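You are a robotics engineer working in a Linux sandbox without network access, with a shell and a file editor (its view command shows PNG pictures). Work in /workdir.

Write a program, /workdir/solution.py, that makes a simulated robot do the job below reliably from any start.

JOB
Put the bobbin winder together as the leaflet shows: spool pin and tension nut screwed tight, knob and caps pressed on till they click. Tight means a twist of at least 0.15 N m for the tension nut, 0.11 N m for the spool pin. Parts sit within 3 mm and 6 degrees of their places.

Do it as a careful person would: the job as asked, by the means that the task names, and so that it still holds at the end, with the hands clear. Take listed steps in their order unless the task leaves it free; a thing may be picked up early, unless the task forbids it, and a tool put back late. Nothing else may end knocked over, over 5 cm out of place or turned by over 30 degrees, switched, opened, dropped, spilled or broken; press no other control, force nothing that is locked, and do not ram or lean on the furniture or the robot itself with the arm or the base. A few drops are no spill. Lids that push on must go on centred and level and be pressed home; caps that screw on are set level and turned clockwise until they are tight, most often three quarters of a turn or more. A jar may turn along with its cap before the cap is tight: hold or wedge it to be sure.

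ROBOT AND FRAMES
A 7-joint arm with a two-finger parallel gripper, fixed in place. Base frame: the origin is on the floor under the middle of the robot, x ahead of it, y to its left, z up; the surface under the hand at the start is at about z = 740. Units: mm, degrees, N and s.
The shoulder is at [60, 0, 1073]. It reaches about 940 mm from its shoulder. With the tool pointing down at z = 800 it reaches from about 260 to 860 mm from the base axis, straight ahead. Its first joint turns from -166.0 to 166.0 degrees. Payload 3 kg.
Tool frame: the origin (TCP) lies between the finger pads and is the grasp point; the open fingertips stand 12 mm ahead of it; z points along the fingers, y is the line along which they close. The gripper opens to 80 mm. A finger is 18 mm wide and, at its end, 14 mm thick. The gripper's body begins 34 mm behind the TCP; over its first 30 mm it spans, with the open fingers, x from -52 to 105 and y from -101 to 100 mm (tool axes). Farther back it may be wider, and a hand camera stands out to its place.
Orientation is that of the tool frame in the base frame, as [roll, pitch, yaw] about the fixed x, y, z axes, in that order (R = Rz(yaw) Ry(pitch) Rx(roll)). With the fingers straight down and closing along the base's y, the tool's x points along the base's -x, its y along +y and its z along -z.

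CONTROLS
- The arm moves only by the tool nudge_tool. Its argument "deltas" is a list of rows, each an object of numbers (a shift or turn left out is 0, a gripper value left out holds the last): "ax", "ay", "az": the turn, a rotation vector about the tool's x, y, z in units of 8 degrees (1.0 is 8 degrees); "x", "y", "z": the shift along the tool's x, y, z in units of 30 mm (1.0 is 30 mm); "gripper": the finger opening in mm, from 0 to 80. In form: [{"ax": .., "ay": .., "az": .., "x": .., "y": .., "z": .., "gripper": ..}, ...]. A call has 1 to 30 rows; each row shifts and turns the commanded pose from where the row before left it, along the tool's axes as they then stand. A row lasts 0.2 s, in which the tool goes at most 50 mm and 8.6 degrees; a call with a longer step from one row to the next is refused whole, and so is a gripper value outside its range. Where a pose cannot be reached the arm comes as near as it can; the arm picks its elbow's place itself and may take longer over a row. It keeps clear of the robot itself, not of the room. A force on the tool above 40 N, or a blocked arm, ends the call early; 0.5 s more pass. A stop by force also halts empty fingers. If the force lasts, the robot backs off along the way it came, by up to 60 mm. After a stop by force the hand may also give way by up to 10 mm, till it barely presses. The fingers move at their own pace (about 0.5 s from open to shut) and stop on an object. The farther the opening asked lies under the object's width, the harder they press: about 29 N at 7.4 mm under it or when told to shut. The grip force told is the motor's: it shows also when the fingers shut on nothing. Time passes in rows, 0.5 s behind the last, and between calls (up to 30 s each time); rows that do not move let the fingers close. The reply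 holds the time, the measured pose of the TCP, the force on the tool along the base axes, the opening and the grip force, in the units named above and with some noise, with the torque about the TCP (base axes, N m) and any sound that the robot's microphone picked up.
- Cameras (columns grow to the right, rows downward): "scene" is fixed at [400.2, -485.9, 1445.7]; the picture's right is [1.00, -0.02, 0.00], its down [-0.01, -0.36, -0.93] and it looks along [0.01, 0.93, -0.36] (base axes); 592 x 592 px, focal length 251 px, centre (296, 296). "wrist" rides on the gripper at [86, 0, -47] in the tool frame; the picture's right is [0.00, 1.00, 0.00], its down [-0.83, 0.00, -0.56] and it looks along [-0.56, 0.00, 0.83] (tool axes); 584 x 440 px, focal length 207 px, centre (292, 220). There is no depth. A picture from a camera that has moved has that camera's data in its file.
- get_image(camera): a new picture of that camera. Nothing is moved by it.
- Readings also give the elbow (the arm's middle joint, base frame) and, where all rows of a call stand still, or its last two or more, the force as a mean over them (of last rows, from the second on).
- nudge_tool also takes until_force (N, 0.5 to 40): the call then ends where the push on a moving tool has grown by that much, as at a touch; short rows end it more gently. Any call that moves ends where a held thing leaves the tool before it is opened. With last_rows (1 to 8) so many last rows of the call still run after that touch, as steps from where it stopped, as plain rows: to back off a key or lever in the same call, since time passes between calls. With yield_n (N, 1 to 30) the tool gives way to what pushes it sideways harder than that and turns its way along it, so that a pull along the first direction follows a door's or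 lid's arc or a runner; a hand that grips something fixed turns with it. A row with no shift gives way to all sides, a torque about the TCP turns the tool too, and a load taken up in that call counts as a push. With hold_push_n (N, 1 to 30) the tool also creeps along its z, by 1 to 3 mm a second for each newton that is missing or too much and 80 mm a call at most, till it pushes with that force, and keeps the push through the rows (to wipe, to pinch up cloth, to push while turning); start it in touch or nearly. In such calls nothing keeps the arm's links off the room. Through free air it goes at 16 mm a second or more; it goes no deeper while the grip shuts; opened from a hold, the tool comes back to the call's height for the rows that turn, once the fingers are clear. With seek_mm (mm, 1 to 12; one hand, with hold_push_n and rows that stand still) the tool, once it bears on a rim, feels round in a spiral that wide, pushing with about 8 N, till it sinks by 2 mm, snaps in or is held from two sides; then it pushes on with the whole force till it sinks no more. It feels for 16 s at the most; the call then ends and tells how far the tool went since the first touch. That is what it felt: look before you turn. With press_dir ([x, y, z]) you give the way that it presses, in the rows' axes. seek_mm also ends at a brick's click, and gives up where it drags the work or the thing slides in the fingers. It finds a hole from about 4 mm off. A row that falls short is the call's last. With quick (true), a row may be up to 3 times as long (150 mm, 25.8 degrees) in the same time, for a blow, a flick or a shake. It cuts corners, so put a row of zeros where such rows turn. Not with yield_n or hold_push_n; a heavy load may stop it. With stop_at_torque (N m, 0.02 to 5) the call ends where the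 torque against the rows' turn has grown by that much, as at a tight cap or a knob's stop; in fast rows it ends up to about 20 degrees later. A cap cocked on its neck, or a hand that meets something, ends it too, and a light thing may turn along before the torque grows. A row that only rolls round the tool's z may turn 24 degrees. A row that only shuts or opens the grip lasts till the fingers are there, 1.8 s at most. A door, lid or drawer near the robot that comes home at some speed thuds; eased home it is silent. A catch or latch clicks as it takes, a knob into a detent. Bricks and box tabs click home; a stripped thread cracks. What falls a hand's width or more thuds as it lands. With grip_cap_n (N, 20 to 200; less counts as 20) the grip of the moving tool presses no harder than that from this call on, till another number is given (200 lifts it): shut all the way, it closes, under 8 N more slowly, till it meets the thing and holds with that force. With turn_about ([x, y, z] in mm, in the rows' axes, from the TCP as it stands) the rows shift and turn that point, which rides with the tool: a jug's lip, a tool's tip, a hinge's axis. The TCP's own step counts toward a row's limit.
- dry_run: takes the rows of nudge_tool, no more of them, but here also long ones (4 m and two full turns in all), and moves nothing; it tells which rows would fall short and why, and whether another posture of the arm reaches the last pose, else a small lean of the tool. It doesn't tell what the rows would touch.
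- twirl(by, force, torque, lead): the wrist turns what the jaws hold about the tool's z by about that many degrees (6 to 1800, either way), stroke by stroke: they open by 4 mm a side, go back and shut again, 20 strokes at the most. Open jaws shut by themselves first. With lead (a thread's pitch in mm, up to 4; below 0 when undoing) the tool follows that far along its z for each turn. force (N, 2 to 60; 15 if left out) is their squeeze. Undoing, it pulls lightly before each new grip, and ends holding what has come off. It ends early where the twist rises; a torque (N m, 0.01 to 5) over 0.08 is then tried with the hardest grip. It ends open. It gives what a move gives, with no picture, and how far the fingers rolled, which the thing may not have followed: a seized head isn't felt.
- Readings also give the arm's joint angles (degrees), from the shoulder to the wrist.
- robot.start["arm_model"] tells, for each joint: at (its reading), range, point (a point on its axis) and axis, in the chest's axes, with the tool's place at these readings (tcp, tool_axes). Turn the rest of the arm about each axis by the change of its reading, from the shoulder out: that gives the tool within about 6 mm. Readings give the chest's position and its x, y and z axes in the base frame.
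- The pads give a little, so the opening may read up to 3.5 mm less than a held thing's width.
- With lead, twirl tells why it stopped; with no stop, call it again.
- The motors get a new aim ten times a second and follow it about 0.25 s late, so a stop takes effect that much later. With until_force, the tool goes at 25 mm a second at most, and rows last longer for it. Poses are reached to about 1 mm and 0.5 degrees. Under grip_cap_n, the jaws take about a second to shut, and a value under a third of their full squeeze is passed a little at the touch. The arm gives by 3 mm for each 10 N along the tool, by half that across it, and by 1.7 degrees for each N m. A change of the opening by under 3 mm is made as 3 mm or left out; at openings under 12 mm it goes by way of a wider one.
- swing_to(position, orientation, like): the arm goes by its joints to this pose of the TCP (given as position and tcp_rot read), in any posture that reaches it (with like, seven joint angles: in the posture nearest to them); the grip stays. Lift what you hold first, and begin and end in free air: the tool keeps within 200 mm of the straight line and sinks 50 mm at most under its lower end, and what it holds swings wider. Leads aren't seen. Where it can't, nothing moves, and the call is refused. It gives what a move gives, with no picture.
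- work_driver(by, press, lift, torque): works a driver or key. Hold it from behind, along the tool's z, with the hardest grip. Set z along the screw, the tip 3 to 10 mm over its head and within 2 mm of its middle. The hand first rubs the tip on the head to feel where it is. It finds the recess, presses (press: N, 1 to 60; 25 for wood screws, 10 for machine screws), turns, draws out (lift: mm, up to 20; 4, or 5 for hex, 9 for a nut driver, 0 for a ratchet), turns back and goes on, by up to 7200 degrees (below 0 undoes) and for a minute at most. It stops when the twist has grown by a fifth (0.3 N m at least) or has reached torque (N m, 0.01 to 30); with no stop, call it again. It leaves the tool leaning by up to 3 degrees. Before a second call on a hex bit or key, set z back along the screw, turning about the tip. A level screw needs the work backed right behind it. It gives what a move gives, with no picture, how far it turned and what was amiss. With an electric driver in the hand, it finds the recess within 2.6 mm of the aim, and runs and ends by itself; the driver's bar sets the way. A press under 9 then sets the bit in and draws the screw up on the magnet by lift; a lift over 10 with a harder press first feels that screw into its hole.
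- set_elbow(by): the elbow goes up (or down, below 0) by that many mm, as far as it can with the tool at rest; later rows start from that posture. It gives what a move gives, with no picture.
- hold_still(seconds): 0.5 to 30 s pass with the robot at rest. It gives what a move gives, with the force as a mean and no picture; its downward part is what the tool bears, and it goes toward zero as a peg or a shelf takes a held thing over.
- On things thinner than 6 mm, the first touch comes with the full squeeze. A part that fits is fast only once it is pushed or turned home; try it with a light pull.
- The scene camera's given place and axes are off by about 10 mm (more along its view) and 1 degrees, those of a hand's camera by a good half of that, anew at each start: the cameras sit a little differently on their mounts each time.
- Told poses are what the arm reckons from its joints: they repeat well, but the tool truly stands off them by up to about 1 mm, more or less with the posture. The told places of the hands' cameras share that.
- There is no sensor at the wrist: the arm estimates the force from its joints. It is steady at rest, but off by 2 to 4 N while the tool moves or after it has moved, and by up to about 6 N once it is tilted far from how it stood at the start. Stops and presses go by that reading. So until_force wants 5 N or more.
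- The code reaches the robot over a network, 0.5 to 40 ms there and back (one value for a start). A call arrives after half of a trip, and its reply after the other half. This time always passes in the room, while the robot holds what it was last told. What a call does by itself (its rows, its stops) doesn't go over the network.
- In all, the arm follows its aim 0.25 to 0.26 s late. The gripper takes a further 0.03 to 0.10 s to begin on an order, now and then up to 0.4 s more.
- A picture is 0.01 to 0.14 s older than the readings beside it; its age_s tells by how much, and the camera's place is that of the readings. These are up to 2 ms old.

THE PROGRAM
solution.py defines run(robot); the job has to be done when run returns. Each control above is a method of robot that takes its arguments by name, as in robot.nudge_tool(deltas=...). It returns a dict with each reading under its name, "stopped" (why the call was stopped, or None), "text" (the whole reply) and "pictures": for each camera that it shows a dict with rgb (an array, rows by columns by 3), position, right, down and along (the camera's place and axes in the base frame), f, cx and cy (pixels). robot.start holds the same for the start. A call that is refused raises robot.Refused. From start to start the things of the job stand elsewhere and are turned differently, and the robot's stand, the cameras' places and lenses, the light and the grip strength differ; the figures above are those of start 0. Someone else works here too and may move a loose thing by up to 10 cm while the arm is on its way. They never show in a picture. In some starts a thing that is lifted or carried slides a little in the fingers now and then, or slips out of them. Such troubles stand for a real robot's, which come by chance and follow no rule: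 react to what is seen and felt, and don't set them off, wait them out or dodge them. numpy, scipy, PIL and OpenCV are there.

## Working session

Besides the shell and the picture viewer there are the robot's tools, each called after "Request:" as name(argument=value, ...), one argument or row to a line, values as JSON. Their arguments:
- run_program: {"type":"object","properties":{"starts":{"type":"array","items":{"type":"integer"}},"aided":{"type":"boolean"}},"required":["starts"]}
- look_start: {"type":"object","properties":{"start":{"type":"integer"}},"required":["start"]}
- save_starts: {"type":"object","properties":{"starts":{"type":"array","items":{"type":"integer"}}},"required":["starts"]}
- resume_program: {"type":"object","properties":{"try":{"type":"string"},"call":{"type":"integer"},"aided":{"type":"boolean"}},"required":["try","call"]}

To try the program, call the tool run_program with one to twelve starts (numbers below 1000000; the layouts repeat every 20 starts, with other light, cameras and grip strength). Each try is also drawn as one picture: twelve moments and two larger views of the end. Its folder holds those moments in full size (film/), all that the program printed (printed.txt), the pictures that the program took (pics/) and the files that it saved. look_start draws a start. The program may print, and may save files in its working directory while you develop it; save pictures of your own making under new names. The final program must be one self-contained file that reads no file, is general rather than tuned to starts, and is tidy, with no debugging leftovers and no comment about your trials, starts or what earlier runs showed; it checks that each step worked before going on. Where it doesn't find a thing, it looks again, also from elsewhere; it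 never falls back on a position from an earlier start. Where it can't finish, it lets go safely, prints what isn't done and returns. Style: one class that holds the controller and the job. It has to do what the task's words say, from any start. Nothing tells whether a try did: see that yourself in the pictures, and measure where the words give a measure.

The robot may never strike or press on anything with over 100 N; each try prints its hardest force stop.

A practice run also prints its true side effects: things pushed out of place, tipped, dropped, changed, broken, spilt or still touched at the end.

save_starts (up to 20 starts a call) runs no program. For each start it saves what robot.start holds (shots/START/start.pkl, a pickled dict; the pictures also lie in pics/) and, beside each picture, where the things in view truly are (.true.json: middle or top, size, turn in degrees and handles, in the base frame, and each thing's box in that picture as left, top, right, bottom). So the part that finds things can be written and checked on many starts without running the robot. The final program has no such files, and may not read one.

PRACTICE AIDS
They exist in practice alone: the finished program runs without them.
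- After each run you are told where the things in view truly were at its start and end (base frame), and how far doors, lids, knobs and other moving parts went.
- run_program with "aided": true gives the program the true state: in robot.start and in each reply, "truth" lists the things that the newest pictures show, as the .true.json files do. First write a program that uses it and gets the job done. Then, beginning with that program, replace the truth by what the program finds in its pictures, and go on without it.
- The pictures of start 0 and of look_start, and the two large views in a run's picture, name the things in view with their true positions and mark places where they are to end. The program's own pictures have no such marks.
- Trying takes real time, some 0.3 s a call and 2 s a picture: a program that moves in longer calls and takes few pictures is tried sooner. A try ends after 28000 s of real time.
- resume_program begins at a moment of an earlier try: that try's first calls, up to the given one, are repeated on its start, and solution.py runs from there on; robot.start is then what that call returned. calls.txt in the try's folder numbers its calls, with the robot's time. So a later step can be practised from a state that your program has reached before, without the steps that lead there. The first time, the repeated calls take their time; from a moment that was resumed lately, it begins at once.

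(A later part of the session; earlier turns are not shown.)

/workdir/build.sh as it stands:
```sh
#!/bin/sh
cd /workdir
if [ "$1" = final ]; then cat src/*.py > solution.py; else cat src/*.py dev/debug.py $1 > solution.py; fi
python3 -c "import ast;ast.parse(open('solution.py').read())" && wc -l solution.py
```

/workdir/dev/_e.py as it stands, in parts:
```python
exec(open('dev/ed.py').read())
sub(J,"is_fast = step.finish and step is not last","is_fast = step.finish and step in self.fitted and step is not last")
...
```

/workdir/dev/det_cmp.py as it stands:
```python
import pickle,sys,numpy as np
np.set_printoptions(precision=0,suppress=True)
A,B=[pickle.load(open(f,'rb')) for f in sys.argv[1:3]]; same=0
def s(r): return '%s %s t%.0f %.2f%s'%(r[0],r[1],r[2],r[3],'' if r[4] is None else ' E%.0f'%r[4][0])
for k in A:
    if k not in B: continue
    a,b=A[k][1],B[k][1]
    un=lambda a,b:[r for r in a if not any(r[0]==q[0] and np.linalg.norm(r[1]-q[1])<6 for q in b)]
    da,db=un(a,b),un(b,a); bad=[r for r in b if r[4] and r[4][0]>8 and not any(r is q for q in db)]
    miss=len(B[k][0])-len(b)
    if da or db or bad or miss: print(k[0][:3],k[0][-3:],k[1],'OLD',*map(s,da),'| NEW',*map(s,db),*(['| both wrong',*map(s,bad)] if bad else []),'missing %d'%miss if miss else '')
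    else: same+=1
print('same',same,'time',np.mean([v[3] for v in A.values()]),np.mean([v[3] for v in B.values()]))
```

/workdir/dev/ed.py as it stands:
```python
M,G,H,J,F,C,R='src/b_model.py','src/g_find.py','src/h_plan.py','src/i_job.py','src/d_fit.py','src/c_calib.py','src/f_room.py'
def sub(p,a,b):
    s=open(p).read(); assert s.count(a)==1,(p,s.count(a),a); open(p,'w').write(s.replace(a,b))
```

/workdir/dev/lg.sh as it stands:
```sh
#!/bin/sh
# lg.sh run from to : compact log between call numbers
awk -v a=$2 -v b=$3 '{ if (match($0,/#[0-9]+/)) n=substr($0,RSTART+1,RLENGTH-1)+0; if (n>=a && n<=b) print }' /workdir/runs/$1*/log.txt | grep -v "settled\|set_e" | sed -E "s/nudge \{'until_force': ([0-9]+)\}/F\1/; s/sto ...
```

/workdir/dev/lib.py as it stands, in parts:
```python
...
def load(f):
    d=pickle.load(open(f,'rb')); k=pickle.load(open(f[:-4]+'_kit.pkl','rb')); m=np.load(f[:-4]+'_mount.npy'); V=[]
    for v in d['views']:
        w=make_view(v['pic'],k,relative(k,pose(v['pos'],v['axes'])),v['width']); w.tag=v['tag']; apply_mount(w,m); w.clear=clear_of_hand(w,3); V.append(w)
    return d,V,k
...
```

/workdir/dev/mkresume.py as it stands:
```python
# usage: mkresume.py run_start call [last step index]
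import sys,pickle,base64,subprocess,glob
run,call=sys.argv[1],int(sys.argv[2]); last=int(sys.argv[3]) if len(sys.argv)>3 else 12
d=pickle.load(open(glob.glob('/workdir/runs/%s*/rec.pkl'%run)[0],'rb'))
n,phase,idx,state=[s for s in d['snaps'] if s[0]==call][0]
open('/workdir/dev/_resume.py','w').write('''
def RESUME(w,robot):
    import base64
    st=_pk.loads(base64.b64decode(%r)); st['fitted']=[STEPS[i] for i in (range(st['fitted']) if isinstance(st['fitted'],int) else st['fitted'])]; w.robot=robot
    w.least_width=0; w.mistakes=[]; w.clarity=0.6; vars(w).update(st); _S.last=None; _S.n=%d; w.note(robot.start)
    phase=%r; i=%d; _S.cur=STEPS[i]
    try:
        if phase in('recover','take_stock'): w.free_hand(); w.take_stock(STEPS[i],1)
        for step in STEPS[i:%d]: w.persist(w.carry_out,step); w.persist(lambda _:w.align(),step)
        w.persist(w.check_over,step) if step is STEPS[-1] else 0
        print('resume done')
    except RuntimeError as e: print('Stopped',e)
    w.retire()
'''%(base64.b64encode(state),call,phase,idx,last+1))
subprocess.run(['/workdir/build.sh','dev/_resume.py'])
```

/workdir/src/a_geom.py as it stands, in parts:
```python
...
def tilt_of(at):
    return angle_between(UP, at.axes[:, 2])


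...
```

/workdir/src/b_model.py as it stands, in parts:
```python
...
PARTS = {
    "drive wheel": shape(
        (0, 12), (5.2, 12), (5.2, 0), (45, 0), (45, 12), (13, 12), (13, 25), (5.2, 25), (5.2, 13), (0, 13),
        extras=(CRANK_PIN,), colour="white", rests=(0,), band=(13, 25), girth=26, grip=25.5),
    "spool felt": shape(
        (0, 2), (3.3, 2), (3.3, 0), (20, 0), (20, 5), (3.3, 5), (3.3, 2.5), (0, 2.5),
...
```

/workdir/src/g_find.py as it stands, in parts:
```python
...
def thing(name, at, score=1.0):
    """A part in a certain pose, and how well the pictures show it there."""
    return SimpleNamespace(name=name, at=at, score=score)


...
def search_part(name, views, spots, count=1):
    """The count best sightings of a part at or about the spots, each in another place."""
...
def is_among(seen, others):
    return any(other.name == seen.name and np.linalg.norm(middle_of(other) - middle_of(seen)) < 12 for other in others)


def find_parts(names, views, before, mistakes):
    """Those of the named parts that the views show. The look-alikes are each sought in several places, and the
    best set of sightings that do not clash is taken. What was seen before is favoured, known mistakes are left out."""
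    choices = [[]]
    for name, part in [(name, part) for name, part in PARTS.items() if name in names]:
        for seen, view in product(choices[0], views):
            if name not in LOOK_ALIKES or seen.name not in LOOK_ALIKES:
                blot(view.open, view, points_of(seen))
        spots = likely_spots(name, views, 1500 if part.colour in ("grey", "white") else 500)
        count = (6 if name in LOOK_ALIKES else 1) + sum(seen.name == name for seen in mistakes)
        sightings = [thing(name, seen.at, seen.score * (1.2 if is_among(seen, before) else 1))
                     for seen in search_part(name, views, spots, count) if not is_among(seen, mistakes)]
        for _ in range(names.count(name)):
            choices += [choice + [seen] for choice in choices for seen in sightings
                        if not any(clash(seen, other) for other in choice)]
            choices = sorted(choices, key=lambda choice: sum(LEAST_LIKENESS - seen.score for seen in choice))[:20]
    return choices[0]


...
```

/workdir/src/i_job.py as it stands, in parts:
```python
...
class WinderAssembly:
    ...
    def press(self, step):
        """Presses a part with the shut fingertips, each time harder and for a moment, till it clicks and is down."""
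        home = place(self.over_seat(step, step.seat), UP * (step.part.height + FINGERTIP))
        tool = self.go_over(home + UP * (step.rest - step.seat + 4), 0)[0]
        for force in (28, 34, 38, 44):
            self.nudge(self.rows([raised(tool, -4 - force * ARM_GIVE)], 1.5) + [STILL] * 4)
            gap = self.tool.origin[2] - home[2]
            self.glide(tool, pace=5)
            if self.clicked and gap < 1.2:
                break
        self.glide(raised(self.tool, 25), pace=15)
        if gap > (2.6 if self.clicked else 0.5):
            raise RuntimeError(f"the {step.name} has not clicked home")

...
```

```bash
cd /workdir; bash dev/lg.sh 027_start200 133 400 | grep -A14 "== press"; cat /tmp/o1.txt
```

```text
== press hub cap #139 
 #141 nudge g0 [ 88.92 -25.74 78.03] F [0.5, -0.3, -2.4] w 0.0 
 #144 F7 [60.47 0.54 81.33] F [0.4, 0.3, -1.0] w 0.0 
 #145 nudge [60.11 1.46 76.43] F [-1.7, -5.5, 19.6] w 0.0 
 #147 nudge [60.19 0.82 75.33] F [-5.2, -6.8, 28.9] w 0.0 {heard: snap}
== put_on winder spindle #149 
 #150 nudge g80 [60.47 -1.02 94.33] F [1.8, -1.0, -2.1] w 80.1 
 measured (([159.94, -64.72, -0.07]), tilt 0.0 head -81 q 0.89, moved, ([ 0.12, 0.1 , -0.3 ]))
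 direct cost 1.53 (0s)
 grasp winder spindle [159.94 -64.72 25.43] yaw 119 lean 0 in part [-0. -0. 25.5] open 28 room [10.91 2.08 19.5 ]
 #159 nudge g28 [160.29 -65.07 74.23] F [0.4, 0.8, -2.2] w 28.4 
 #162 F7 [160.15 -64.65 28.93] F [1.9, -0.7, -1.7] w 28.4 
 #163 F6 [160.08 -64.86 25.63] F [0.9, 0.1, -1.3] w 28.4 
 #164 nudge g0 [160.22 -64.86 25.93] F [1.3, 0.4, -1.0] w 15.0 
 plate [0.01 0.3 0.2 ] 0.23 crank -1.2 q 0.77 (0s)
--
== press crank knob #276 
 #278 nudge g0 [131.33 -6.62 83.73] F [-0.9, 0.6, -1.7] w 0.0 
 #281 F7 [94.41 -1.56 87.13] F [0.3, -0.3, -1.9] w 0.0 
 #284 nudge [94.69 0.85 81.43] F [-1.2, -1.9, 12.6] w 0.0 
 #286 nudge [94.48 0.07 80.83] F [-2.8, -3.7, 21.3] w 0.0 {heard: snap}
 #289 nudge g11 [ 93.14 -2.69 103.13] F [0.1, 1.5, -3.1] w 11.0 
 #291 nudge g80 [ 93.99 -2.55 138.43] F [-0.1, -0.4, -0.4] w 79.9 
end #292 t416

real	8m14.005s
user	8m10.066s
sys	0m2.336s
```

```bash
cd /workdir; python3 dev/det_cmp.py /tmp/det_old.pkl /tmp/det_new.pkl | cut -c1-420
```

```text
023 208 661 OLD spool cap [ 17. 151.  16.] t50 0.26 | NEW spool cap [-325.   37.   -2.] t3 0.53 
023 208 701 OLD spool cap [81. -2. 49.] t80 0.26 | NEW spool cap [-323.   36.    3.] t47 0.46 
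023 208 742 OLD | NEW spool cap [-325.   37.   -1.] t3 0.44 
023 208 785 OLD spool cap [80. -1. 47.] t79 0.23 | NEW spool cap [-327.   38.   -2.] t8 0.46 
023 208 837 OLD spool cap [ 23. 152.  15.] t51 0.26 | NEW spool cap [-325.   37.   -1.] t4 0.50 
023 208 879 OLD spool cap [82. -2. 49.] t76 0.26 | NEW spool cap [-322.   36.    4.] t47 0.44 
023 208 910 OLD spool cap [ 15. 153.  16.] t55 0.27 | NEW spool cap [-325.   37.   -1.] t3 0.45 
same 22 time 14.4019002192069 15.09660792310345
```

```bash
cd /workdir; python3 - <<'E'
exec(open('dev/ed.py').read())
sub(J,"(28, 34, 38, 44)","(30, 36, 42, 48)")
E
cp -r src /tmp/src_a; (time python3 dev/det2.py /tmp/src_a /tmp/det_new2.pkl 021) > /tmp/o1.txt 2>&1 &
cd /workdir; bash dev/lg.sh 023_start208 590 680 | cut -c1-160; python3 - <<'E'
import pickle,glob
for r in ('023_start208','023_start211'):
    d=pickle.load(open(glob.glob('/workdir/runs/%s*/rec.pkl'%r)[0],'rb')); print([(s[0],s[1],s[2]) for s in d['snaps']][-26:])
E
```

```text
 #590 nudge g80 [-81.37 20.21 98.31] F [1.0, 1.3, -0.7] w 80.1 
 plate [-1.03 0.37 -0.38] 0.16 crank 1.1 q 0.64 (1s)
 gap -0.17 q [0.08, 0.09]
== put_on spool #597 
 measured (([-215.38, 112.08, -0.22]), tilt 0.0 head 90 q 0.82, moved, ([-0.47, 0.71, 0.05]))
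 direct cost 0.63 (0s)
 grasp spool [-215.38 112.08 35.78] yaw 90 lean 0 in part [-0. -0. 36.] open 44 room [19.95 6.01 22.48]
 #605 nudge g44 [-215.12 111.1 80.41] F [-1.4, 2.3, -0.2] w 44.1 
 #610 F7 [-215.11 112.23 40.31] F [-0.1, 2.1, 1.9] w 44.1 
 #611 F6 [-214.83 112.23 34.71] F [-0.2, 2.9, 0.9] w 44.1 
 #612 nudge g0 [-214.9 112.3 34.71] F [0.0, 2.9, 0.8] w 31.8 
 plate [-0.9 0.24 -0.63] 0.20 crank 1.1 q 0.72 (1s)
 held [ 0.11 0. 34.94] fit [ 0.13 -0.23 35.23] tilt 0.1 q 0.84 
 #624 F7 [-81.94 20.06 133.71] F [1.9, 3.1, -0.8] w 31.8 
 #627 F7 [-81.09 20.35 103.01] F [0.9, 1.3, -0.7] w 31.8 
 #628 F7 [-80.81 20.2 75.91] F [1.3, 2.0, 4.6] w 31.8 
 bottom at 21.0
 #629 nudge g43 [-80.81 20.06 74.61] F [0.1, 2.5, 1.0] w 42.7 
 #631 nudge g80 [-80.81 19.92 109.71] F [0.4, 3.0, -0.1] w 79.8 
 plate [-1. 0.47 -0.69] 0.04 crank 1.1 q 0.66 (1s)
 gap -0.01 q [0.83, 0.83]
== put_on spool cap #637 
 measured None
!! #647 measure (the spool cap is not where it was)
== take_stock spool cap #648 
 plate [-0.84 -0.02 -0.38] 0.04 crank 1.0 q 0.76 (2s)
 kit [314.33 519.61 748.09] -44.92770514901017
 plate [ 0.24 0.08 -0.49] 0.05 crank 1.1 q 0.73 (2s)
 gap None q [0.18, 0.23]
survey #680 cap 17,151 0.26
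== put_on spool cap #680 
 measured None
[(199, 'put_on', 4), (244, 'press', 4), (257, 'put_on', 5), (300, 'put_on', 6), (339, 'put_on', 7), (377, 'put_on', 8), (416, 'screw_by_rim', 8), (440, 'put_on', 9), (517, 'screw_by_shaft', 9), (554, 'put_on', 10), (597, 'put_on', 11), (637, 'put_on', 12), (648, 'take_stock', 12), (680, 'put_on', 12), (689, 'take_stock', 12), (719, 'put_on', 12), (729, 'take_stock', 12), (760, 'put_on', 12), (773, 'take_stock', 12), (803, 'put_on', 12), (825, 'take_stock', 12), (856, 'put_on', 12), (866, 'take_stock', 12), (897, 'put_on', 12), (898, 'take_stock', 12), (928, 'put_on', 12)]
[(43, 'put_on', 0), (83, 'align', 0), (99, 'put_on', 1), (138, 'press', 1), (150, 'put_on', 2), (191, 'put_on', 3), (239, 'put_on', 4), (319, 'press', 4), (331, 'put_on', 5), (362, 'take_stock', 5), (398, 'put_on', 5), (427, 'take_stock', 5), (457, 'put_on', 5), (501, 'put_on', 6), (544, 'put_on', 7), (617, 'put_on', 8), (654, 'screw_by_rim', 8), (683, 'screw_by_rim', 8), (712, 'screw_by_rim', 8), (740, 'screw_by_rim', 8), (769, 'screw_by_rim', 8), (798, 'screw_by_rim', 8), (825, 'screw_by_rim', 8), (852, 'screw_by_rim', 8)]
```

```bash
cd /workdir; python3 dev/mkresume.py 023_start208 648 12
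```

```text
1874 solution.py
```

Request:
resume_program(
  try="023_start208",
  call=648,
)

```text
start 208: the program ran to its end; ended at 1461 s after 126 calls; force stops 0; side effects: none; picture: runs/028_start208/film.png
truly, at the start (base frame, mm): drive wheel middle [509.0, 445.0, 761.0], turned -45.0 degrees; winder spindle middle [369.0, 345.0, 768.0], turned -79.0 degrees; steel bobbin middle [296.0, 396.0, 753.0], turned -52.0 degrees; tension disc middle [361.0, 622.0, 760.0], turned -45.0 degrees; tension disc middle [400.0, 583.0, 760.0], turned -45.0 degrees; tension spring middle [252.0, 708.0, 755.0], turned -57.0 degrees; spool felt middle [442.0, 540.0, 760.0], turned -45.0 degrees; orange spool middle [241.0, 750.0, 770.0], turned -129.0 degrees; hub cap middle [260.0, 436.0, 755.0], turned 80.0 degrees; crank knob middle [428.0, 407.0, 764.0], turned 135.0 degrees; tension nut middle [221.0, 651.0, 755.0], turned 11.0 degrees; spool pin middle [159.0, 566.0, 756.0], turned 96.0 degrees; spool cap middle [149.0, 709.0, 752.0], turned -155.0 degrees; winder base middle [315.0, 520.0, 789.0], turned -45.0 degrees; work board middle [403.0, 608.0, 749.0], turned -45.0 degrees; folded green t-shirt middle [640.0, 244.0, 771.0], turned -44.0 degrees
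truly, at the end (base frame, mm): drive wheel middle [356.0, 478.0, 785.0], turned -44.0 degrees; winder spindle middle [316.0, 519.0, 792.0], turned -44.0 degrees; steel bobbin middle [316.0, 519.0, 803.0], turned 37.0 degrees; tension disc middle [269.0, 530.0, 797.0], turned 52.0 degrees; tension spring middle [269.0, 531.0, 806.0], turned -71.0 degrees; spool felt middle [272.0, 591.0, 787.0], turned 28.0 degrees; orange spool middle [272.0, 591.0, 812.0], turned -66.0 degrees; hub cap middle [357.0, 478.0, 804.0], turned 125.0 degrees; crank knob middle [381.0, 454.0, 801.0], turned 165.0 degrees; tension nut middle [268.0, 531.0, 821.0], turned 22.0 degrees; spool cap middle [271.0, 591.0, 842.0], turned -168.0 degrees; winder base middle [314.0, 520.0, 789.0], turned -45.0 degrees; work board middle [403.0, 609.0, 749.0], turned -45.0 degrees; winder leaflet middle [491.0, 696.0, 881.0], turned -45.0 degrees; yellow bobbin middle [11.0, 764.0, 745.0], turned 135.0 degrees; green bobbin middle [-34.0, 720.0, 745.0], turned 135.0 degrees
resume done
```

```bash
cd /workdir; cat /tmp/o1.txt; bash dev/lg.sh 028_start208 648 900 | cut -c1-150 | head -50; python3 dev/det_cmp.py /tmp/det_old2.pkl /tmp/det_new2.pkl | cut -c1-330 | tail -40
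```

```text
real	34m33.374s
user	34m7.695s
sys	0m3.452s
== take_stock spool cap #649 
 plate [-0.69 -0.03 -0.46] 0.08 crank 0.9 q 0.76 (1s)
 kit [314.43 519.5 748.09] -44.92770514901017
 plate [ 0.07 0.03 -0.38] 0.07 crank 1.1 q 0.72 (1s)
 gap None q [0.2, 0.22] cap
 plate [ 0.19 -0.03 -0.32] 0.04 crank 1.2 q 0.71 (1s)
 gap -0.17 q [0.75, 0.75] spool
 plate [-0.26 -0.01 -0.48] 0.07 crank 0.9 q 0.70 (1s)
 gap 0.4 q [0.81, 0.8] bobbin
survey #700 cap -325,37 0.50
== put_on spool cap #700 
 dry would fall short: row 6, 7 (row 6: the arm is stretched; short by 33.0 mm and 3.0 degrees; no clear posture reaches the last pose from here; it d
 measured (([-325.44, 36.95, -7.94]), tilt 0.0 head -2 q 0.74, moved, ([-0.35, 0.35, 0.23]))
 direct cost 1.80 (0s)
 grasp spool cap [-325.44 36.95 6.06] yaw 178 lean 0 in part [ 0. -0. 14.] open 36 room [2.06 6.11 5.06]
 #711 nudge g36 [-325.25 36.59 71.11] F [1.8, 0.8, -0.6] w 36.0 
 #715 F7 [-325.03 37.65 10.71] F [-0.2, 3.1, -0.2] w 36.0 
 #716 F6 [-324.89 36.52 6.21] F [-0.6, 0.4, -1.2] w 36.0 
 #717 nudge g0 [-324.89 36.52 6.21] F [-0.6, 0.4, -1.2] w 23.1 
 plate [ 0.05 0.47 -0.92] -0.06 crank 0.9 q 0.69 (1s)
 held [-0.51 -0. 14.16] fit [-0.52 -0.33 14.76] tilt 0.2 q 0.85 
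 #726 F7 [-80.25 21.36 112.31] F [-1.7, 2.6, -1.6] w 23.1 
 #731 F7 [-79.62 21.15 110.31] F [0.6, 2.1, 1.1] w 23.1 stop6 
 #732 F7 [-79.27 19.81 102.31] F [-1.4, 2.2, 5.2] w 23.1 
 bottom at 68.2
 #733 nudge g34 [-79.27 19.67 102.31] F [1.1, 2.1, 1.3] w 33.9 
 #735 nudge g80 [-79.41 19.38 135.41] F [0.6, 1.2, -2.1] w 79.8 
 plate [-0.4 0.28 -0.46] 0.01 crank 0.9 q 0.65 (1s)
 gap 1.51 q [0.79, 0.79] cap
== press spool cap #741 
 #743 nudge g0 [-45.63 1.1 114.91] F [1.0, 1.0, 0.5] w 0.0 
 #746 F7 [-81.39 20.66 118.11] F [0.2, 1.9, 0.5] w 0.0 
 #748 nudge [-80.54 20.23 113.81] F [-2.6, -4.7, 17.9] w 0.0 
 #750 nudge [-80.47 20.02 112.61] F [-3.7, -10.6, 30.9] w 0.0 {heard: snap}
 #751 nudge [-80.47 20.16 112.71] F [-2.1, -6.2, 21.2] w 0.0 
== check_over spool cap #752 
 #753 nudge g80 [-80.33 19.88 128.11] F [-0.4, 3.0, -0.7] w 80.1 
 plate [-0.44 0.72 -0.23] 0.03 crank 0.9 q 0.66 (2s)
 gap 0.19 q [0.77, 0.78] cap
 plate [-0.52 0.67 -0.19] 0.03 crank 0.9 q 0.62 (2s)
 gap 0.32 q [0.84, 0.83] bobbin
 plate [-0.55 0.57 -0.08] -0.09 crank 1.0 q 0.73 (2s)
 gap 0.14 q [0.96, 0.95] knob
end #774 t1461
021 124 24 OLD | NEW | both wrong tension spring [-104.  137.   10.] t43 0.32 E10 
021 124 74 OLD hub cap [346. -31.   2.] t50 0.46 E286 tension disc [ 65. -93.   7.] t34 0.54 E205 | NEW hub cap [ 66. -93.   7.] t3 0.65 E1 tension disc [-109.  150.   10.] t52 0.52 E82 
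021 124 336 OLD tension disc [-162.  150.   10.] t53 0.44 E130 | NEW tension disc [-107.  146.   14.] t53 0.53 E79 
021 124 477 OLD spool pin [-203.  146.   10.] t104 0.28 E55 tension disc [-141.   93.    8.] t56 0.47 E156 | NEW spool pin [-159.  113.    9.] t95 0.52 E1 tension disc [-106.  148.   12.] t53 0.53 E127 
021 124 524 OLD | NEW | both wrong tension disc [-101.  149.    9.] t47 0.48 E113 
021 124 621 OLD tension disc [-162.  149.   11.] t53 0.43 E215 | NEW tension disc [-95. 148.  12.] t53 0.52 E185 
021 124 680 OLD tension disc [82. -1. 45.] t45 0.30 E124 | NEW tension disc [81. -8. 50.] t79 0.31 E122 
021 124 716 OLD tension disc [30. 23. 35.] t11 0.27 E85 tension spring [45. 20. 41.] t88 0.34 E186 | NEW tension disc [-179.  149.   15.] t55 0.34 E224 tension spring [31. 18. 41.] t88 0.33 E176 
021 124 750 OLD spool pin [-203.  147.    8.] t95 0.27 E55 tension disc [-141.   93.    8.] t57 0.40 E160 | NEW spool pin [-159.  114.    8.] t98 0.41 E1 tension disc [82. -7. 48.] t81 0.30 E123 
021 124 914 OLD spool pin [-230.   96.    5.] t91 0.54 E2 tension disc [85.  6. 34.] t27 0.25 E129 | NEW spool pin [-264.  120.   31.] t28 0.26 E50 tension disc [-214.   89.    6.] t69 0.50 E212 
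021 126 71 OLD hub cap [342. -42.   3.] t66 0.31 E131 tension disc [214. -11.   8.] t39 0.65 E231 | NEW hub cap [215. -10.   8.] t3 0.61 E1 tension disc [-40. 105.  13.] t1 0.55 E2 | both wrong spool felt [ 64. 116.  13.] t45 0.31 E15 
021 126 122 OLD | NEW | both wrong spool felt [  8. -82.  11.] t57 0.25 E202 crank knob [ 81. 120.   9.] t93 0.26 E219 
021 126 336 OLD | NEW | both wrong tension spring [25. 18. 40.] t95 0.32 E188 
021 126 426 OLD | NEW | both wrong tension spring [26. 19. 40.] t95 0.32 E188 
021 127 212 OLD spool cap [ 263. -125.    4.] t23 0.78 E220 bobbin [  43. -118.   -1.] t11 0.65 E222 tension disc [ 268. -125.   -6.] t4 0.84 E341 | NEW spool cap [  44. -119.   -0.] t4 0.81 E2 bobbin [ 265. -125.   -0.] t17 0.72 E3 tension disc [ 15. 104.  13.] t4 0.53 E2 
021 127 303 OLD spool cap [ 263. -125.    3.] t22 0.78 E741 bobbin [ 26. -16.  49.] t90 0.22 E267 | NEW spool cap [ 246. -127.    5.] t15 0.31 E744 bobbin [ 266. -125.   -4.] t30 0.73 E2 
021 127 339 OLD | NEW | both wrong spool cap [33. 16. 46.] t73 0.25 E844 
021 127 386 OLD spool cap [ 19. 151.  15.] t59 0.25 E858 | NEW spool cap [ 310. -116.    3.] t1 0.34 E740 | both wrong bobbin [123. 151.  16.] t124 0.35 E335 
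021 127 444 OLD bobbin [-155.  110.   10.] t53 0.26 E528 tension spring [39. -6. 43.] t82 0.27 E228 | NEW bobbin [ 309. -113.   -1.] t14 0.39 E16 tension spring [-150.  117.    8.] t4 0.37 E1 | both wrong spool cap [80.  1. 48.] t102 0.24 E828 
021 127 485 OLD bobbin [24. -6. 49.] t92 0.23 E323 | NEW bobbin [ 309. -112.   -2.] t24 0.36 E16 | both wrong spool cap [30. 17. 42.] t84 0.22 E840 
021 128 655 OLD tension disc [85.  6. 34.] t27 0.27 E128 | NEW tension disc [33. 12. 47.] t84 0.30 E81 
021 128 691 OLD | NEW | both wrong tension disc [-265.   24.   -9.] t22 0.54 E43 
021 128 725 OLD | NEW | both wrong spool cap [ 16. 153.  16.] t56 0.29 E303 tension disc [-255.   18.    2.] t34 0.62 E27 
021 128 763 OLD spool cap [33. 16. 46.] t106 0.22 E291 tension disc [-254.   18.    4.] t32 0.64 E25 | NEW spool cap [-254.   18.    4.] t31 0.56 E1 tension disc [34.  9. 48.] t73 0.32 E81 
021 129 75 OLD hub cap [346.  20.  -0.] t51 0.41 E135 tension disc [214. -11.   7.] t40 0.64 E230 | NEW hub cap [215. -11.   7.] t2 0.60 E0 tension disc [-40. 105.  13.] t2 0.54 E0 
021 133 24 OLD hub cap [342. -36.   5.] t54 0.32 E83 bobbin [264. -12.   1.] t27 0.42 E221 tension disc [  73. -124.    3.] t1 0.84 E236 | NEW hub cap [264. -10.  -2.] t4 0.48 E2 bobbin [  73. -123.   -2.] t4 0.68 E2 tension disc [-40. 105.  13.] t1 0.52 E2 
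021 133 74 OLD hub cap [345. -38.   3.] t50 0.41 E86 tension spring [262. -14.   1.] t87 0.36 E456 | NEW hub cap [264. -10.  -1.] t7 0.43 E1 tension spring [-177.  114.    8.] t9 0.32 E1 
021 133 180 OLD hub cap [346. -38.   2.] t51 0.43 E116 tension disc [233.  -5.   8.] t52 0.48 E243 | NEW hub cap [235.  -4.   6.] t9 0.48 E0 tension disc [ 16. 104.  13.] t3 0.47 E1 
021 135 112 OLD hub cap [347.   7.   1.] t51 0.41 E293 tension disc [ 15. 105.  12.] t3 0.54 E1 | NEW hub cap [330.  54.   3.] t53 0.36 E281 tension disc [-187.  148.   11.] t53 0.57 E153 
021 135 139 OLD hub cap [340. -23.   5.] t83 0.35 E286 bobbin [ 188. -122.   -2.] t2 0.69 E1 | NEW bobbin [ 181. -115.    4.] t69 0.26 E13 | both wrong spool cap [-258.   63.    7.] t29 0.80 E11 missing 1
021 135 164 OLD hub cap [338.  52.   4.] t77 0.42 E288 bobbin [ 188. -123.   -3.] t2 0.72 E0 tension disc [-40. 106.  12.] t2 0.63 E0 | NEW hub cap [ 186. -120.   -2.] t24 0.21 E184 bobbin [-40. 105.  15.] t16 0.39 E322 tension disc [-190.  149.   11.] t56 0.56 E156 
021 135 241 OLD hub cap [343. -35.   2.] t67 0.40 E290 | NEW hub cap [323.  67.   5.] t116 0.33 E277 
021 135 267 OLD hub cap [344. -37.   4.] t52 0.42 E292 | NEW hub cap [326.  95.   4.] t52 0.29 E288 | both wrong tension disc [-186.  148.   11.] t53 0.57 E152 
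same 52 time 15.929562404541178 17.04272136980734
```

```bash
cd /workdir; python3 - <<'E'
exec(open('dev/ed.py').read())
sub(G,'''def find_parts(names''','''def weighed(seen, before):
    """A sighting, scored up if the part was seen there before, and down if it has a flat part standing on edge."""
    on_edge = PARTS[seen.name].rests == (0,) and 40 < tilt_of(seen.at) < 140
    return thing(seen.name, seen.at, seen.score * (1.2 if is_among(seen, before) else 1) * (0.75 if on_edge else 1))


def find_parts(names''')
sub(G,'''    best set of sightings that do not clash is taken. What was seen before is favoured, known mistakes are left out."""''','''    best set of sightings that do not clash is taken. Known mistakes are left out."""''')
sub(G,'''        sightings = [thing(name, seen.at, seen.score * (1.2 if is_among(seen, before) else 1))
                     for seen in search_part(name, views, spots, count) if not is_among(seen, mistakes)]
''','''        sightings = [weighed(seen, before) for seen in search_part(name, views, spots, count)
                     if not is_among(seen, mistakes)]
''')
E
rm -rf /tmp/src_a; cp -r src /tmp/src_a; (time python3 dev/det2.py /tmp/src_a /tmp/det_new3.pkl 021_start135 021_start124 023_start211) > /tmp/o1.txt 2>&1 &
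cd /workdir; python3 dev/mkresume.py 023_start211 362 8; cat src/h_plan.py
```

```text
1880 solution.py


# ---------------------------------------------------------------------------- ways to hold a part


def crowding(room):
    """The cost of little room (as hand_room tells it); infinite where the hand would strike."""
    return np.exp(-room / (1, 3, 8)) @ (0.3, 1, 2.5) if (room > (-1, 0.8, 2)).all() else np.inf


def withdrawn(tool, by):
    """A tool pose moved upward, as steeply as it can go without the pads closing in on what is between them."""
    return pose(tool.origin + by * unit(UP - tool.axes[:, 1] * tool.axes[2, 1]), tool.axes)


def way_in_cost(tool, width, things):
    """The cost of a tool pose and of the way down to it."""
    boxes = hand_boxes(width)
    cost = crowding(hand_room(tool, boxes, things))
    for by in (12, 30) if cost < np.inf else ():
        cost = max(cost, crowding(hand_room(withdrawn(tool, by), boxes, things)))
    return cost + ((180 - tilt_of(tool)) / 70) ** 4


def laid(part, middle, way, tilt):
    """The pose of a part with its top tilted toward a heading. Its x axis is the one that dips."""
    axes = turn(UP, way) @ turn((0, 1, 0), tilt)
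    return pose(middle - axes[:, 2] * part.height / 2, axes)


def laid_on_ground(part, spot, way, tilt):
    return laid(part, lowered(part, spot[None], laid(part, spot, way, tilt).axes[:, 2])[0], way, tilt)


def rest_of(seen):
    """The nearest tilt at which a part lies still, other than upside down."""
    return min(PARTS[seen.name].rests, key=lambda rest: abs(rest - min(tilt_of(seen.at), 120)))


def readings(seen):
    """The poses that a sighting stands for, as far as the part's symmetry leaves a choice."""
    part, tilt, way = PARTS[seen.name], tilt_of(seen.at), heading(seen.at.axes[:, 2])
    if part.extras:
        return [seen.at]
    if part.reversible:
        leanings = [(way, tilt)] * bool(tilt < 125) + [(way + 180, 180 - tilt)] * bool(tilt > 55)
    else:
        leanings = [(way, tilt)] if tilt < 175 else [(way, tilt) for way in range(0, 360, 45)]
    return [laid(part, middle_of(seen), *leaning) for leaning in leanings]


def swung(at, about, degrees):
    """A pose turned about the vertical through a point."""
    return compose(pose(about, turn(UP, degrees)), pose(at.origin - about, at.axes))


def clear_of_ground(tool, span):
    """A tool pose, raised as far as the fingertips need on their way to a part that wide."""
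    corners = place(tool, grid((-9, 9), np.linspace(-1, 1, 5) * (20 + span / 2), (-6, FINGERTIP)).reshape(-1, 3))
    return raised(tool, max((ground(corners) + 1.3 - corners[:, 2]).max(), 0))


def is_long(part):
    return part.height > 3 * part.girth


# A hold is (cost, tool pose, the part's pose once it is gripped, the part's width across the open pads).


def holds_from_above(part, at):
    return [(0.0, compose(at, pose(UP * part.grip, hand_axes(yaw))), at, part.girth) for yaw in range(0, 360, 10)]


def holds_across(part, at, slants, cost=0.3, swing=0):
    """Holds with the hand at these angles to a part's axis, coming from the side opposite to its x axis.
    With a swing the pads close askew, and turn the part along with them if it is long."""
    (low, high), holds, span = part.band, [], part.girth
    band, points = place(at, UP * np.linspace(low, high, 40)[:, None]), place(at, skin(part, 2.0)) if swing else None
    for slant, back, height in product(slants, (0, 1), np.linspace(low, high, 5)):
        axes = turn(UP, swing) @ at.axes @ (hand_axes(180, -slant) if back else hand_axes(0, slant))
        tool = pose(place(at, UP * height) - 3 * axes[:, 2], axes)
        if swing:
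            x, y, z = within(tool, points).T
            between = y[(abs(x) < 9) & (z < FINGERTIP)]
            span, tool = np.ptp(between), compose(tool, pose((0, (between.max() + between.min()) / 2, 0)))
        tool = clear_of_ground(tool, span)
        x, _, z = within(tool, band).T
        length = ((abs(x) < 8.7) & (z > -5.7) & (z < FINGERTIP - 0.3)).mean() * (high - low)
        if length > 4 and span < 60:
            gripped = swung(at, tool.origin, swing) if swing and is_long(part) else at
            holds.append((cost + 3 * np.exp(-length / 6) + 0.005 * height, tool, gripped, span))
    return holds


def holds_standing(part, at):
    """Holds along a standing part's axis, and leaning ones for where those have no room."""
    sides = [compose(at, pose((0, 0, 0), turn(UP, way))) for way in range(0, 360, 15) if not part.extras]
    return holds_from_above(part, at) + [hold for side in sides for hold in holds_across(part, side, (12, 30), 1.5)]


def holds_for_post(part, at):
    """Holds in which a part can be turned upright: a fallen one by a hand that leans one way, then the other."""
    tilt = tilt_of(at)
    if tilt < 25:
        return holds_standing(part, at)
    return holds_from_above(part, at) * bool(tilt < 55) + holds_across(part, at, np.arange(max(tilt - 54, 10), 77, 4))


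def holds_for_moving(part, at):
    """Any holds that lift a part: also by its two ends, and askew ones, in which the pads turn a long part."""
    tilt = tilt_of(at)
    if tilt < 25:
        return holds_standing(part, at)
    if tilt > 150:
        return holds_across(part, at, (132, 136, 140))
    holds = holds_across(part, at, tilt - np.arange(-40, 51, 10))
    for swing in (15, -15, 30, -30, 45, -45) + (60, -60, 75, -75, 90) * (not is_long(part)):
        holds += holds_across(part, at, tilt - np.arange(-30, 31, 15), 0.8 + abs(np.sin(np.radians(2 * swing))), swing)
    return holds


def slides_free(name, start, goal, things):
    """Whether a part gets from one pose to another without running into things or into a step of the ground."""
    points, hits = np.r_[things, FIXED_EDGES], []
    points = points[np.linalg.norm(points - start.origin, axis=1) < 150]
    for share in np.linspace(0, 1, 16):
        at = toward(start, goal, share)
        own = place(at, SKINS[name])
        hits.append((inside(PARTS[name], within(at, points), 0.5).sum(), (ground(own) - own[:, 2]).max() - 1.5))
    return (np.array(hits) <= np.maximum(hits[0], 0)).all()


def openness(spots, things):
    """How far each spot lies, seen from above, from things and from the edges of the ground."""
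    points = np.r_[things, FIXED_EDGES[abs(FIXED_EDGES[:, 2]) < 30]][:, :2]
    return np.array([np.linalg.norm(points - spot[:2], axis=1).min() for spot in spots])


def open_spots(things, count):
    """The spots of the board that lie farthest from everything."""
    spots = grid(np.arange(-220, 221, 20.0), np.arange(-80, 121, 20.0), [0.0]).reshape(-1, 3)
    room, chosen = openness(spots, things) * (ground(spots) == 0), []
    for _ in range(count):
        chosen.append(spots[room.argmax()])
        room[np.linalg.norm(spots - chosen[-1], axis=1) < 35] = 0
    return np.array(chosen)


def slides(seen, things):
    """(cost, shift) of the straight slides that take a part into the open, or just over an edge; the best first."""
    middle, options = middle_of(seen), []
    for way, length in product(range(0, 360, 15), (25, 45, 70, 100)):
        shift = turn(UP, way)[:, 0] * length
        level, late, later = ground(middle + np.outer((0, 1 - 22 / length, 1), shift))
        if late == level and slides_free(seen.name, seen.at, shifted(seen.at, shift), things):
            room = min(openness([middle + shift], things)[0], 50)
            options.append((abs(level - later) / 15 + length / 100 - room / 12, shift))
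    return sorted(options, key=lambda option: option[0])


def fingertips_on(seen):
    """(cost, tool pose) with the lowest edge of the shut fingertips on top of a part, at or near its middle."""
    points, middle = points_of(seen), middle_of(seen)
    top = np.r_[middle[:2], points[np.linalg.norm((points - middle)[:, :2], axis=1) < 11, 2].max()]
    return [(off / 10, compose(pose(top - turn(UP, yaw)[:, 0] * off * np.sign(lean or 1), hand_axes(yaw, lean)),
                               pose((-9 * np.sign(lean), 0, -FINGERTIP))))
            for yaw, lean, off in product(range(0, 360, 15), (0, 20, -20, 40, -40), (0, 6))]
```

Request:
resume_program(
  try="023_start211",
  call=362,
)

```text
start 211: the program ran to its end; ended at 1176 s after 347 calls; force stops 0; side effects: none; picture: runs/029_start211/film.png
truly, at the start (base frame, mm): drive wheel middle [544.0, 410.0, 761.0], turned -45.0 degrees; winder spindle middle [417.0, 325.0, 768.0], turned -45.0 degrees; steel bobbin middle [454.0, 284.0, 753.0], turned -45.0 degrees; tension disc middle [396.0, 587.0, 760.0], turned -45.0 degrees; tension disc middle [435.0, 548.0, 760.0], turned -45.0 degrees; tension spring middle [326.0, 674.0, 755.0], turned 56.0 degrees; spool felt middle [477.0, 504.0, 760.0], turned -45.0 degrees; orange spool middle [288.0, 706.0, 770.0], turned -162.0 degrees; hub cap middle [568.0, 329.0, 747.0], turned 145.0 degrees; crank knob middle [365.0, 613.0, 757.0], turned 145.0 degrees; tension nut middle [269.0, 598.0, 755.0], turned -47.0 degrees; spool pin middle [195.0, 559.0, 756.0], turned 140.0 degrees; spool cap middle [307.0, 371.0, 753.0], turned -119.0 degrees; folded green t-shirt middle [675.0, 209.0, 771.0], turned -44.0 degrees; folded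 grey t-shirt middle [679.0, 219.0, 750.0], turned -46.0 degrees; winder base middle [350.0, 484.0, 789.0], turned -45.0 degrees
truly, at the end (base frame, mm): drive wheel middle [392.0, 442.0, 785.0], turned -45.0 degrees; winder spindle middle [351.0, 482.0, 792.0], turned -14.0 degrees; steel bobbin middle [351.0, 482.0, 803.0], turned 125.0 degrees; tension disc middle [303.0, 493.0, 794.0], turned 58.0 degrees; tension disc middle [303.0, 494.0, 797.0], turned 12.0 degrees; tension spring middle [303.0, 495.0, 806.0], turned 124.0 degrees; spool felt middle [478.0, 504.0, 760.0], turned -45.0 degrees; orange spool middle [224.0, 641.0, 770.0], turned -88.0 degrees; hub cap middle [392.0, 442.0, 804.0], turned 108.0 degrees; crank knob middle [416.0, 418.0, 801.0], turned -67.0 degrees; tension nut middle [303.0, 494.0, 821.0], turned -115.0 degrees; spool pin middle [195.0, 560.0, 756.0], turned 140.0 degrees; spool cap middle [306.0, 370.0, 752.0], turned -116.0 degrees; winder base middle [349.0, 484.0, 789.0], turned -44.0 degrees; work board middle [439.0, 573.0, 749.0], turned -45.0 degrees; winder leaflet middle [526.0, 660.0, 881.0], turned -45.0 degrees
tension disc: the tension disc has slipped in the fingers
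resume done
```

```bash
cd /workdir; bash dev/lg.sh 029_start211 362 560 | cut -c1-150 | grep -v "plate \[" | head -70; cat /tmp/o1.txt;  python3 dev/det_cmp.py /tmp/det_old2.pkl /tmp/det_new3.pkl | cut -c1-330 | tail -40; python3 dev/det_cmp.py /tmp/det_old.pkl /tmp/det_new3.pkl | cut -c1-330
```

```text
== take_stock tension disc #363 
 kit [349.73 484.74 748.78] -44.973988171636876
 gap None q [0.13, 0.16] disc
 gap 0.43 q [0.64, 0.65] bobbin
survey #402 felt 76,105 0.85; spool -202,114 t5 0.72; nut -137,23 t5 0.76; cap 50,-111 t32 0.78; pin -163,-56 t98 0.60; disc -67,-45 t1 0.85; disc 15,
== put_on tension disc #402 
 measured (([-67.67, -44.53, 20.23]), tilt 0.0 head -41 q 0.64, moved, ([-0.25, 0.23, -0.23]))
 direct cost inf (0s)
 drag tension disc [-67.67 -44.53 21.98]
 #413 nudge g0 [-66.69 -44.64 68.62] F [0.6, -0.1, -1.2] w 0.0 
 #419 F6 [-67.61 -44.28 37.92] F [0.3, -0.2, -0.6] w 0.0 stop25 
 #420 F6 [-67.68 -44.5 38.02] F [0.6, 0.0, -0.9] w 0.0 stop4 
 dragged to [-89.32 -32.03 21.98]
 #423 nudge g80 [-89.03 -31.33 70.12] F [0.8, 1.4, -1.7] w 79.9 
 measured (([-86.95, -31.45, 20.23]), tilt 0.0 head -32 q 0.83, moved, ([2.37, 0.58, 0. ]))
 direct cost 2.96 (0s)
 grasp tension disc [-86.95 -31.45 32.23] yaw 38 lean 0 in part [-0. -0. 12.] open 38 room [0.23 6.06 3.33]
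 #434 nudge g38 [-89.59 -31.48 58.42] F [-1.2, 0.2, 0.7] w 38.5 
 #438 F7 [-87.05 -31.62 36.42] F [-0.2, 0.2, 0.8] w 38.5 
 #439 F6 [-87.9 -30.77 31.62] F [-1.4, 0.7, 4.9] w 38.4 
 #440 nudge g0 [-87.12 -31.69 31.42] F [-0.9, 0.0, 5.5] w 23.2 
 #444 nudge [-86.7 -31.27 74.82] F [-0.7, 0.5, -0.4] w 0.0 stopped in row 3: the held thing left the tool 
!! #444 insert (the tension disc has slipped in the fingers)
 bottom at 42.8
 #445 nudge g11 [-86.7 -31.27 74.82] F [-0.7, 0.5, -0.3] w 11.1 
 #447 nudge g80 [-87.05 -31.19 109.92] F [0.6, 1.0, -1.2] w 79.7 
== take_stock tension disc #447 
 kit [349.67 484.9 748.78] -44.973988171636876
 gap None q [0.11, 0.15] disc
 gap 0.42 q [0.63, 0.62] bobbin
survey #488 felt 76,104 0.86; spool -201,114 t5 0.72; nut -138,23 t3 0.75; cap 50,-111 t32 0.76; pin -163,-56 t98 0.60; disc -87,-32 t3 0.83; disc 15,
== put_on tension disc #488 
 measured (([-86.93, -31.79, 20.19]), tilt 0.0 head -42 q 0.74, moved, ([-0.22, -0.06, -0.63]))
 direct cost 2.96 (0s)
 grasp tension disc [-86.93 -31.79 32.19] yaw 38 lean 0 in part [-0. -0. 12.] open 38 room [0.19 6.04 3.37]
 #496 nudge g38 [-86.69 -32.04 60.02] F [-0.1, 0.9, 0.5] w 38.4 
 #500 F7 [-86.62 -31.97 36.32] F [-0.4, 0.8, 0.5] w 38.4 
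 #501 F6 [-86.97 -31.2 31.42] F [-0.2, -0.1, 5.6] w 38.4 
 #502 nudge g0 [-87.04 -31.41 31.32] F [0.6, 1.7, 4.3] w 23.1 
 held [ 0.16 -0. 12. ] fit [-0.76 0.11 11.27] tilt 0.3 q 0.55 
 #511 F7 [-40.72 -24.71 97.12] F [-0.6, 0.8, -0.8] w 23.1 
 #513 F7 [-39.87 -25.56 67.32] F [0.1, 0.2, 1.1] w 23.1 
 #514 F7 [-39.8 -25.49 55.52] F [0.1, 0.6, 2.8] w 23.1 
 bottom at 23.5
 #515 nudge g34 [-39.87 -25.56 54.62] F [1.0, 0.7, 0.1] w 34.2 
 #517 nudge g80 [-39.52 -25.06 89.62] F [-2.1, 0.6, -1.4] w 79.9 
 gap 0.74 q [0.64, 0.64] disc
== put_on tension disc #525 
 measured (([ 14.98, 105.38, 10.14]), tilt 0.0 head 101 q 0.70, moved, ([-0.25, 0.31, -0.41]))
 direct cost 2.58 (0s)
 grasp tension disc [ 14.98 105.38 22.14] yaw 101 lean 0 in part [ 0. -0. 12.] open 38 room [0.14 6. 4.39]
 #535 nudge g38 [ 15.62 105.09 48.82] F [0.2, -0.2, 0.1] w 37.9 
 #539 F7 [ 14.7 105.87 25.92] F [0.1, -0.1, 0.3] w 37.9 
 #540 F6 [ 14.91 105.51 21.62] F [-0.9, -1.1, 2.0] w 37.9 
 #541 nudge g0 [ 14.77 105.37 21.52] F [-1.4, -1.0, 4.4] w 24.4 
 held [ 0.03 0. 12. ] fit [-1.03 0.13 11.53] tilt 0.3 q 0.68 
 #551 F7 [-40.44 -24.99 96.82] F [-1.1, 0.7, -0.7] w 24.4 
 #556 F7 [-39.66 -25.21 67.42] F [-1.2, 1.7, 0.9] w 24.2 
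 #557 F7 [-40.37 -25.06 59.12] F [-0.6, 0.2, 5.4] w 24.2 
 bottom at 27.1
 #558 nudge g35 [-40.44 -25.14 59.12] F [-0.3, 1.2, 0.9] w 35.1 
 #560 nudge g80 [-40.44 -26.41 92.02] F [-0.9, 0.0, -1.8] w 79.9 
 gap 0.97 q [0.65, 0.66] disc

real	6m16.815s
user	6m13.776s
sys	0m1.549s
021 124 24 OLD | NEW | both wrong tension spring [-104.  137.   10.] t43 0.32 E10 
021 124 74 OLD hub cap [346. -31.   2.] t50 0.46 E286 tension disc [ 65. -93.   7.] t34 0.54 E205 | NEW hub cap [ 66. -93.   7.] t3 0.65 E1 tension disc [-109.  150.   10.] t52 0.39 E82 
021 124 336 OLD tension disc [-162.  150.   10.] t53 0.44 E130 | NEW tension disc [-107.  146.   14.] t53 0.39 E79 
021 124 477 OLD spool pin [-203.  146.   10.] t104 0.28 E55 tension disc [-141.   93.    8.] t56 0.47 E156 | NEW spool pin [-159.  113.    9.] t95 0.52 E1 tension disc [-106.  148.   12.] t53 0.40 E127 
021 124 524 OLD | NEW | both wrong tension disc [-101.  149.    9.] t47 0.36 E113 
021 124 621 OLD tension disc [-162.  149.   11.] t53 0.43 E215 | NEW tension disc [-95. 148.  12.] t53 0.39 E185 
021 124 680 OLD tension disc [82. -1. 45.] t45 0.30 E124 | NEW tension disc [81. -8. 50.] t79 0.23 E122 
021 124 716 OLD tension disc [30. 23. 35.] t11 0.27 E85 tension spring [45. 20. 41.] t88 0.34 E186 | NEW tension disc [-179.  149.   15.] t55 0.26 E224 tension spring [31. 18. 41.] t88 0.33 E176 
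021 124 750 OLD spool pin [-203.  147.    8.] t95 0.27 E55 tension disc [-141.   93.    8.] t57 0.40 E160 | NEW spool pin [-159.  114.    8.] t98 0.41 E1 tension disc [82. -7. 48.] t81 0.23 E123 
021 124 914 OLD tension disc [85.  6. 34.] t27 0.25 E129 | NEW missing 1
021 135 112 OLD hub cap [347.   7.   1.] t51 0.41 E293 | NEW hub cap [330.  54.   3.] t53 0.36 E281 
021 135 139 OLD hub cap [340. -23.   5.] t83 0.35 E286 bobbin [ 188. -122.   -2.] t2 0.69 E1 | NEW bobbin [ 181. -115.    4.] t69 0.26 E13 | both wrong spool cap [-258.   63.    7.] t29 0.80 E11 missing 1
021 135 164 OLD hub cap [338.  52.   4.] t77 0.42 E288 bobbin [ 188. -123.   -3.] t2 0.72 E0 | NEW hub cap [ 186. -120.   -2.] t24 0.21 E184 bobbin [-247.   67.   10.] t76 0.25 E474 
021 135 241 OLD hub cap [343. -35.   2.] t67 0.40 E290 | NEW hub cap [323.  67.   5.] t116 0.33 E277 
021 135 267 OLD hub cap [344. -37.   4.] t52 0.42 E292 tension disc [-188.  149.   10.] t53 0.56 E155 | NEW hub cap [326.  95.   4.] t52 0.29 E288 tension disc [ 15. 105.  12.] t3 0.51 E0 
same 2 time 15.929562404541178 17.030365624899996
same 3 time 14.4019002192069 17.030365624899996
```

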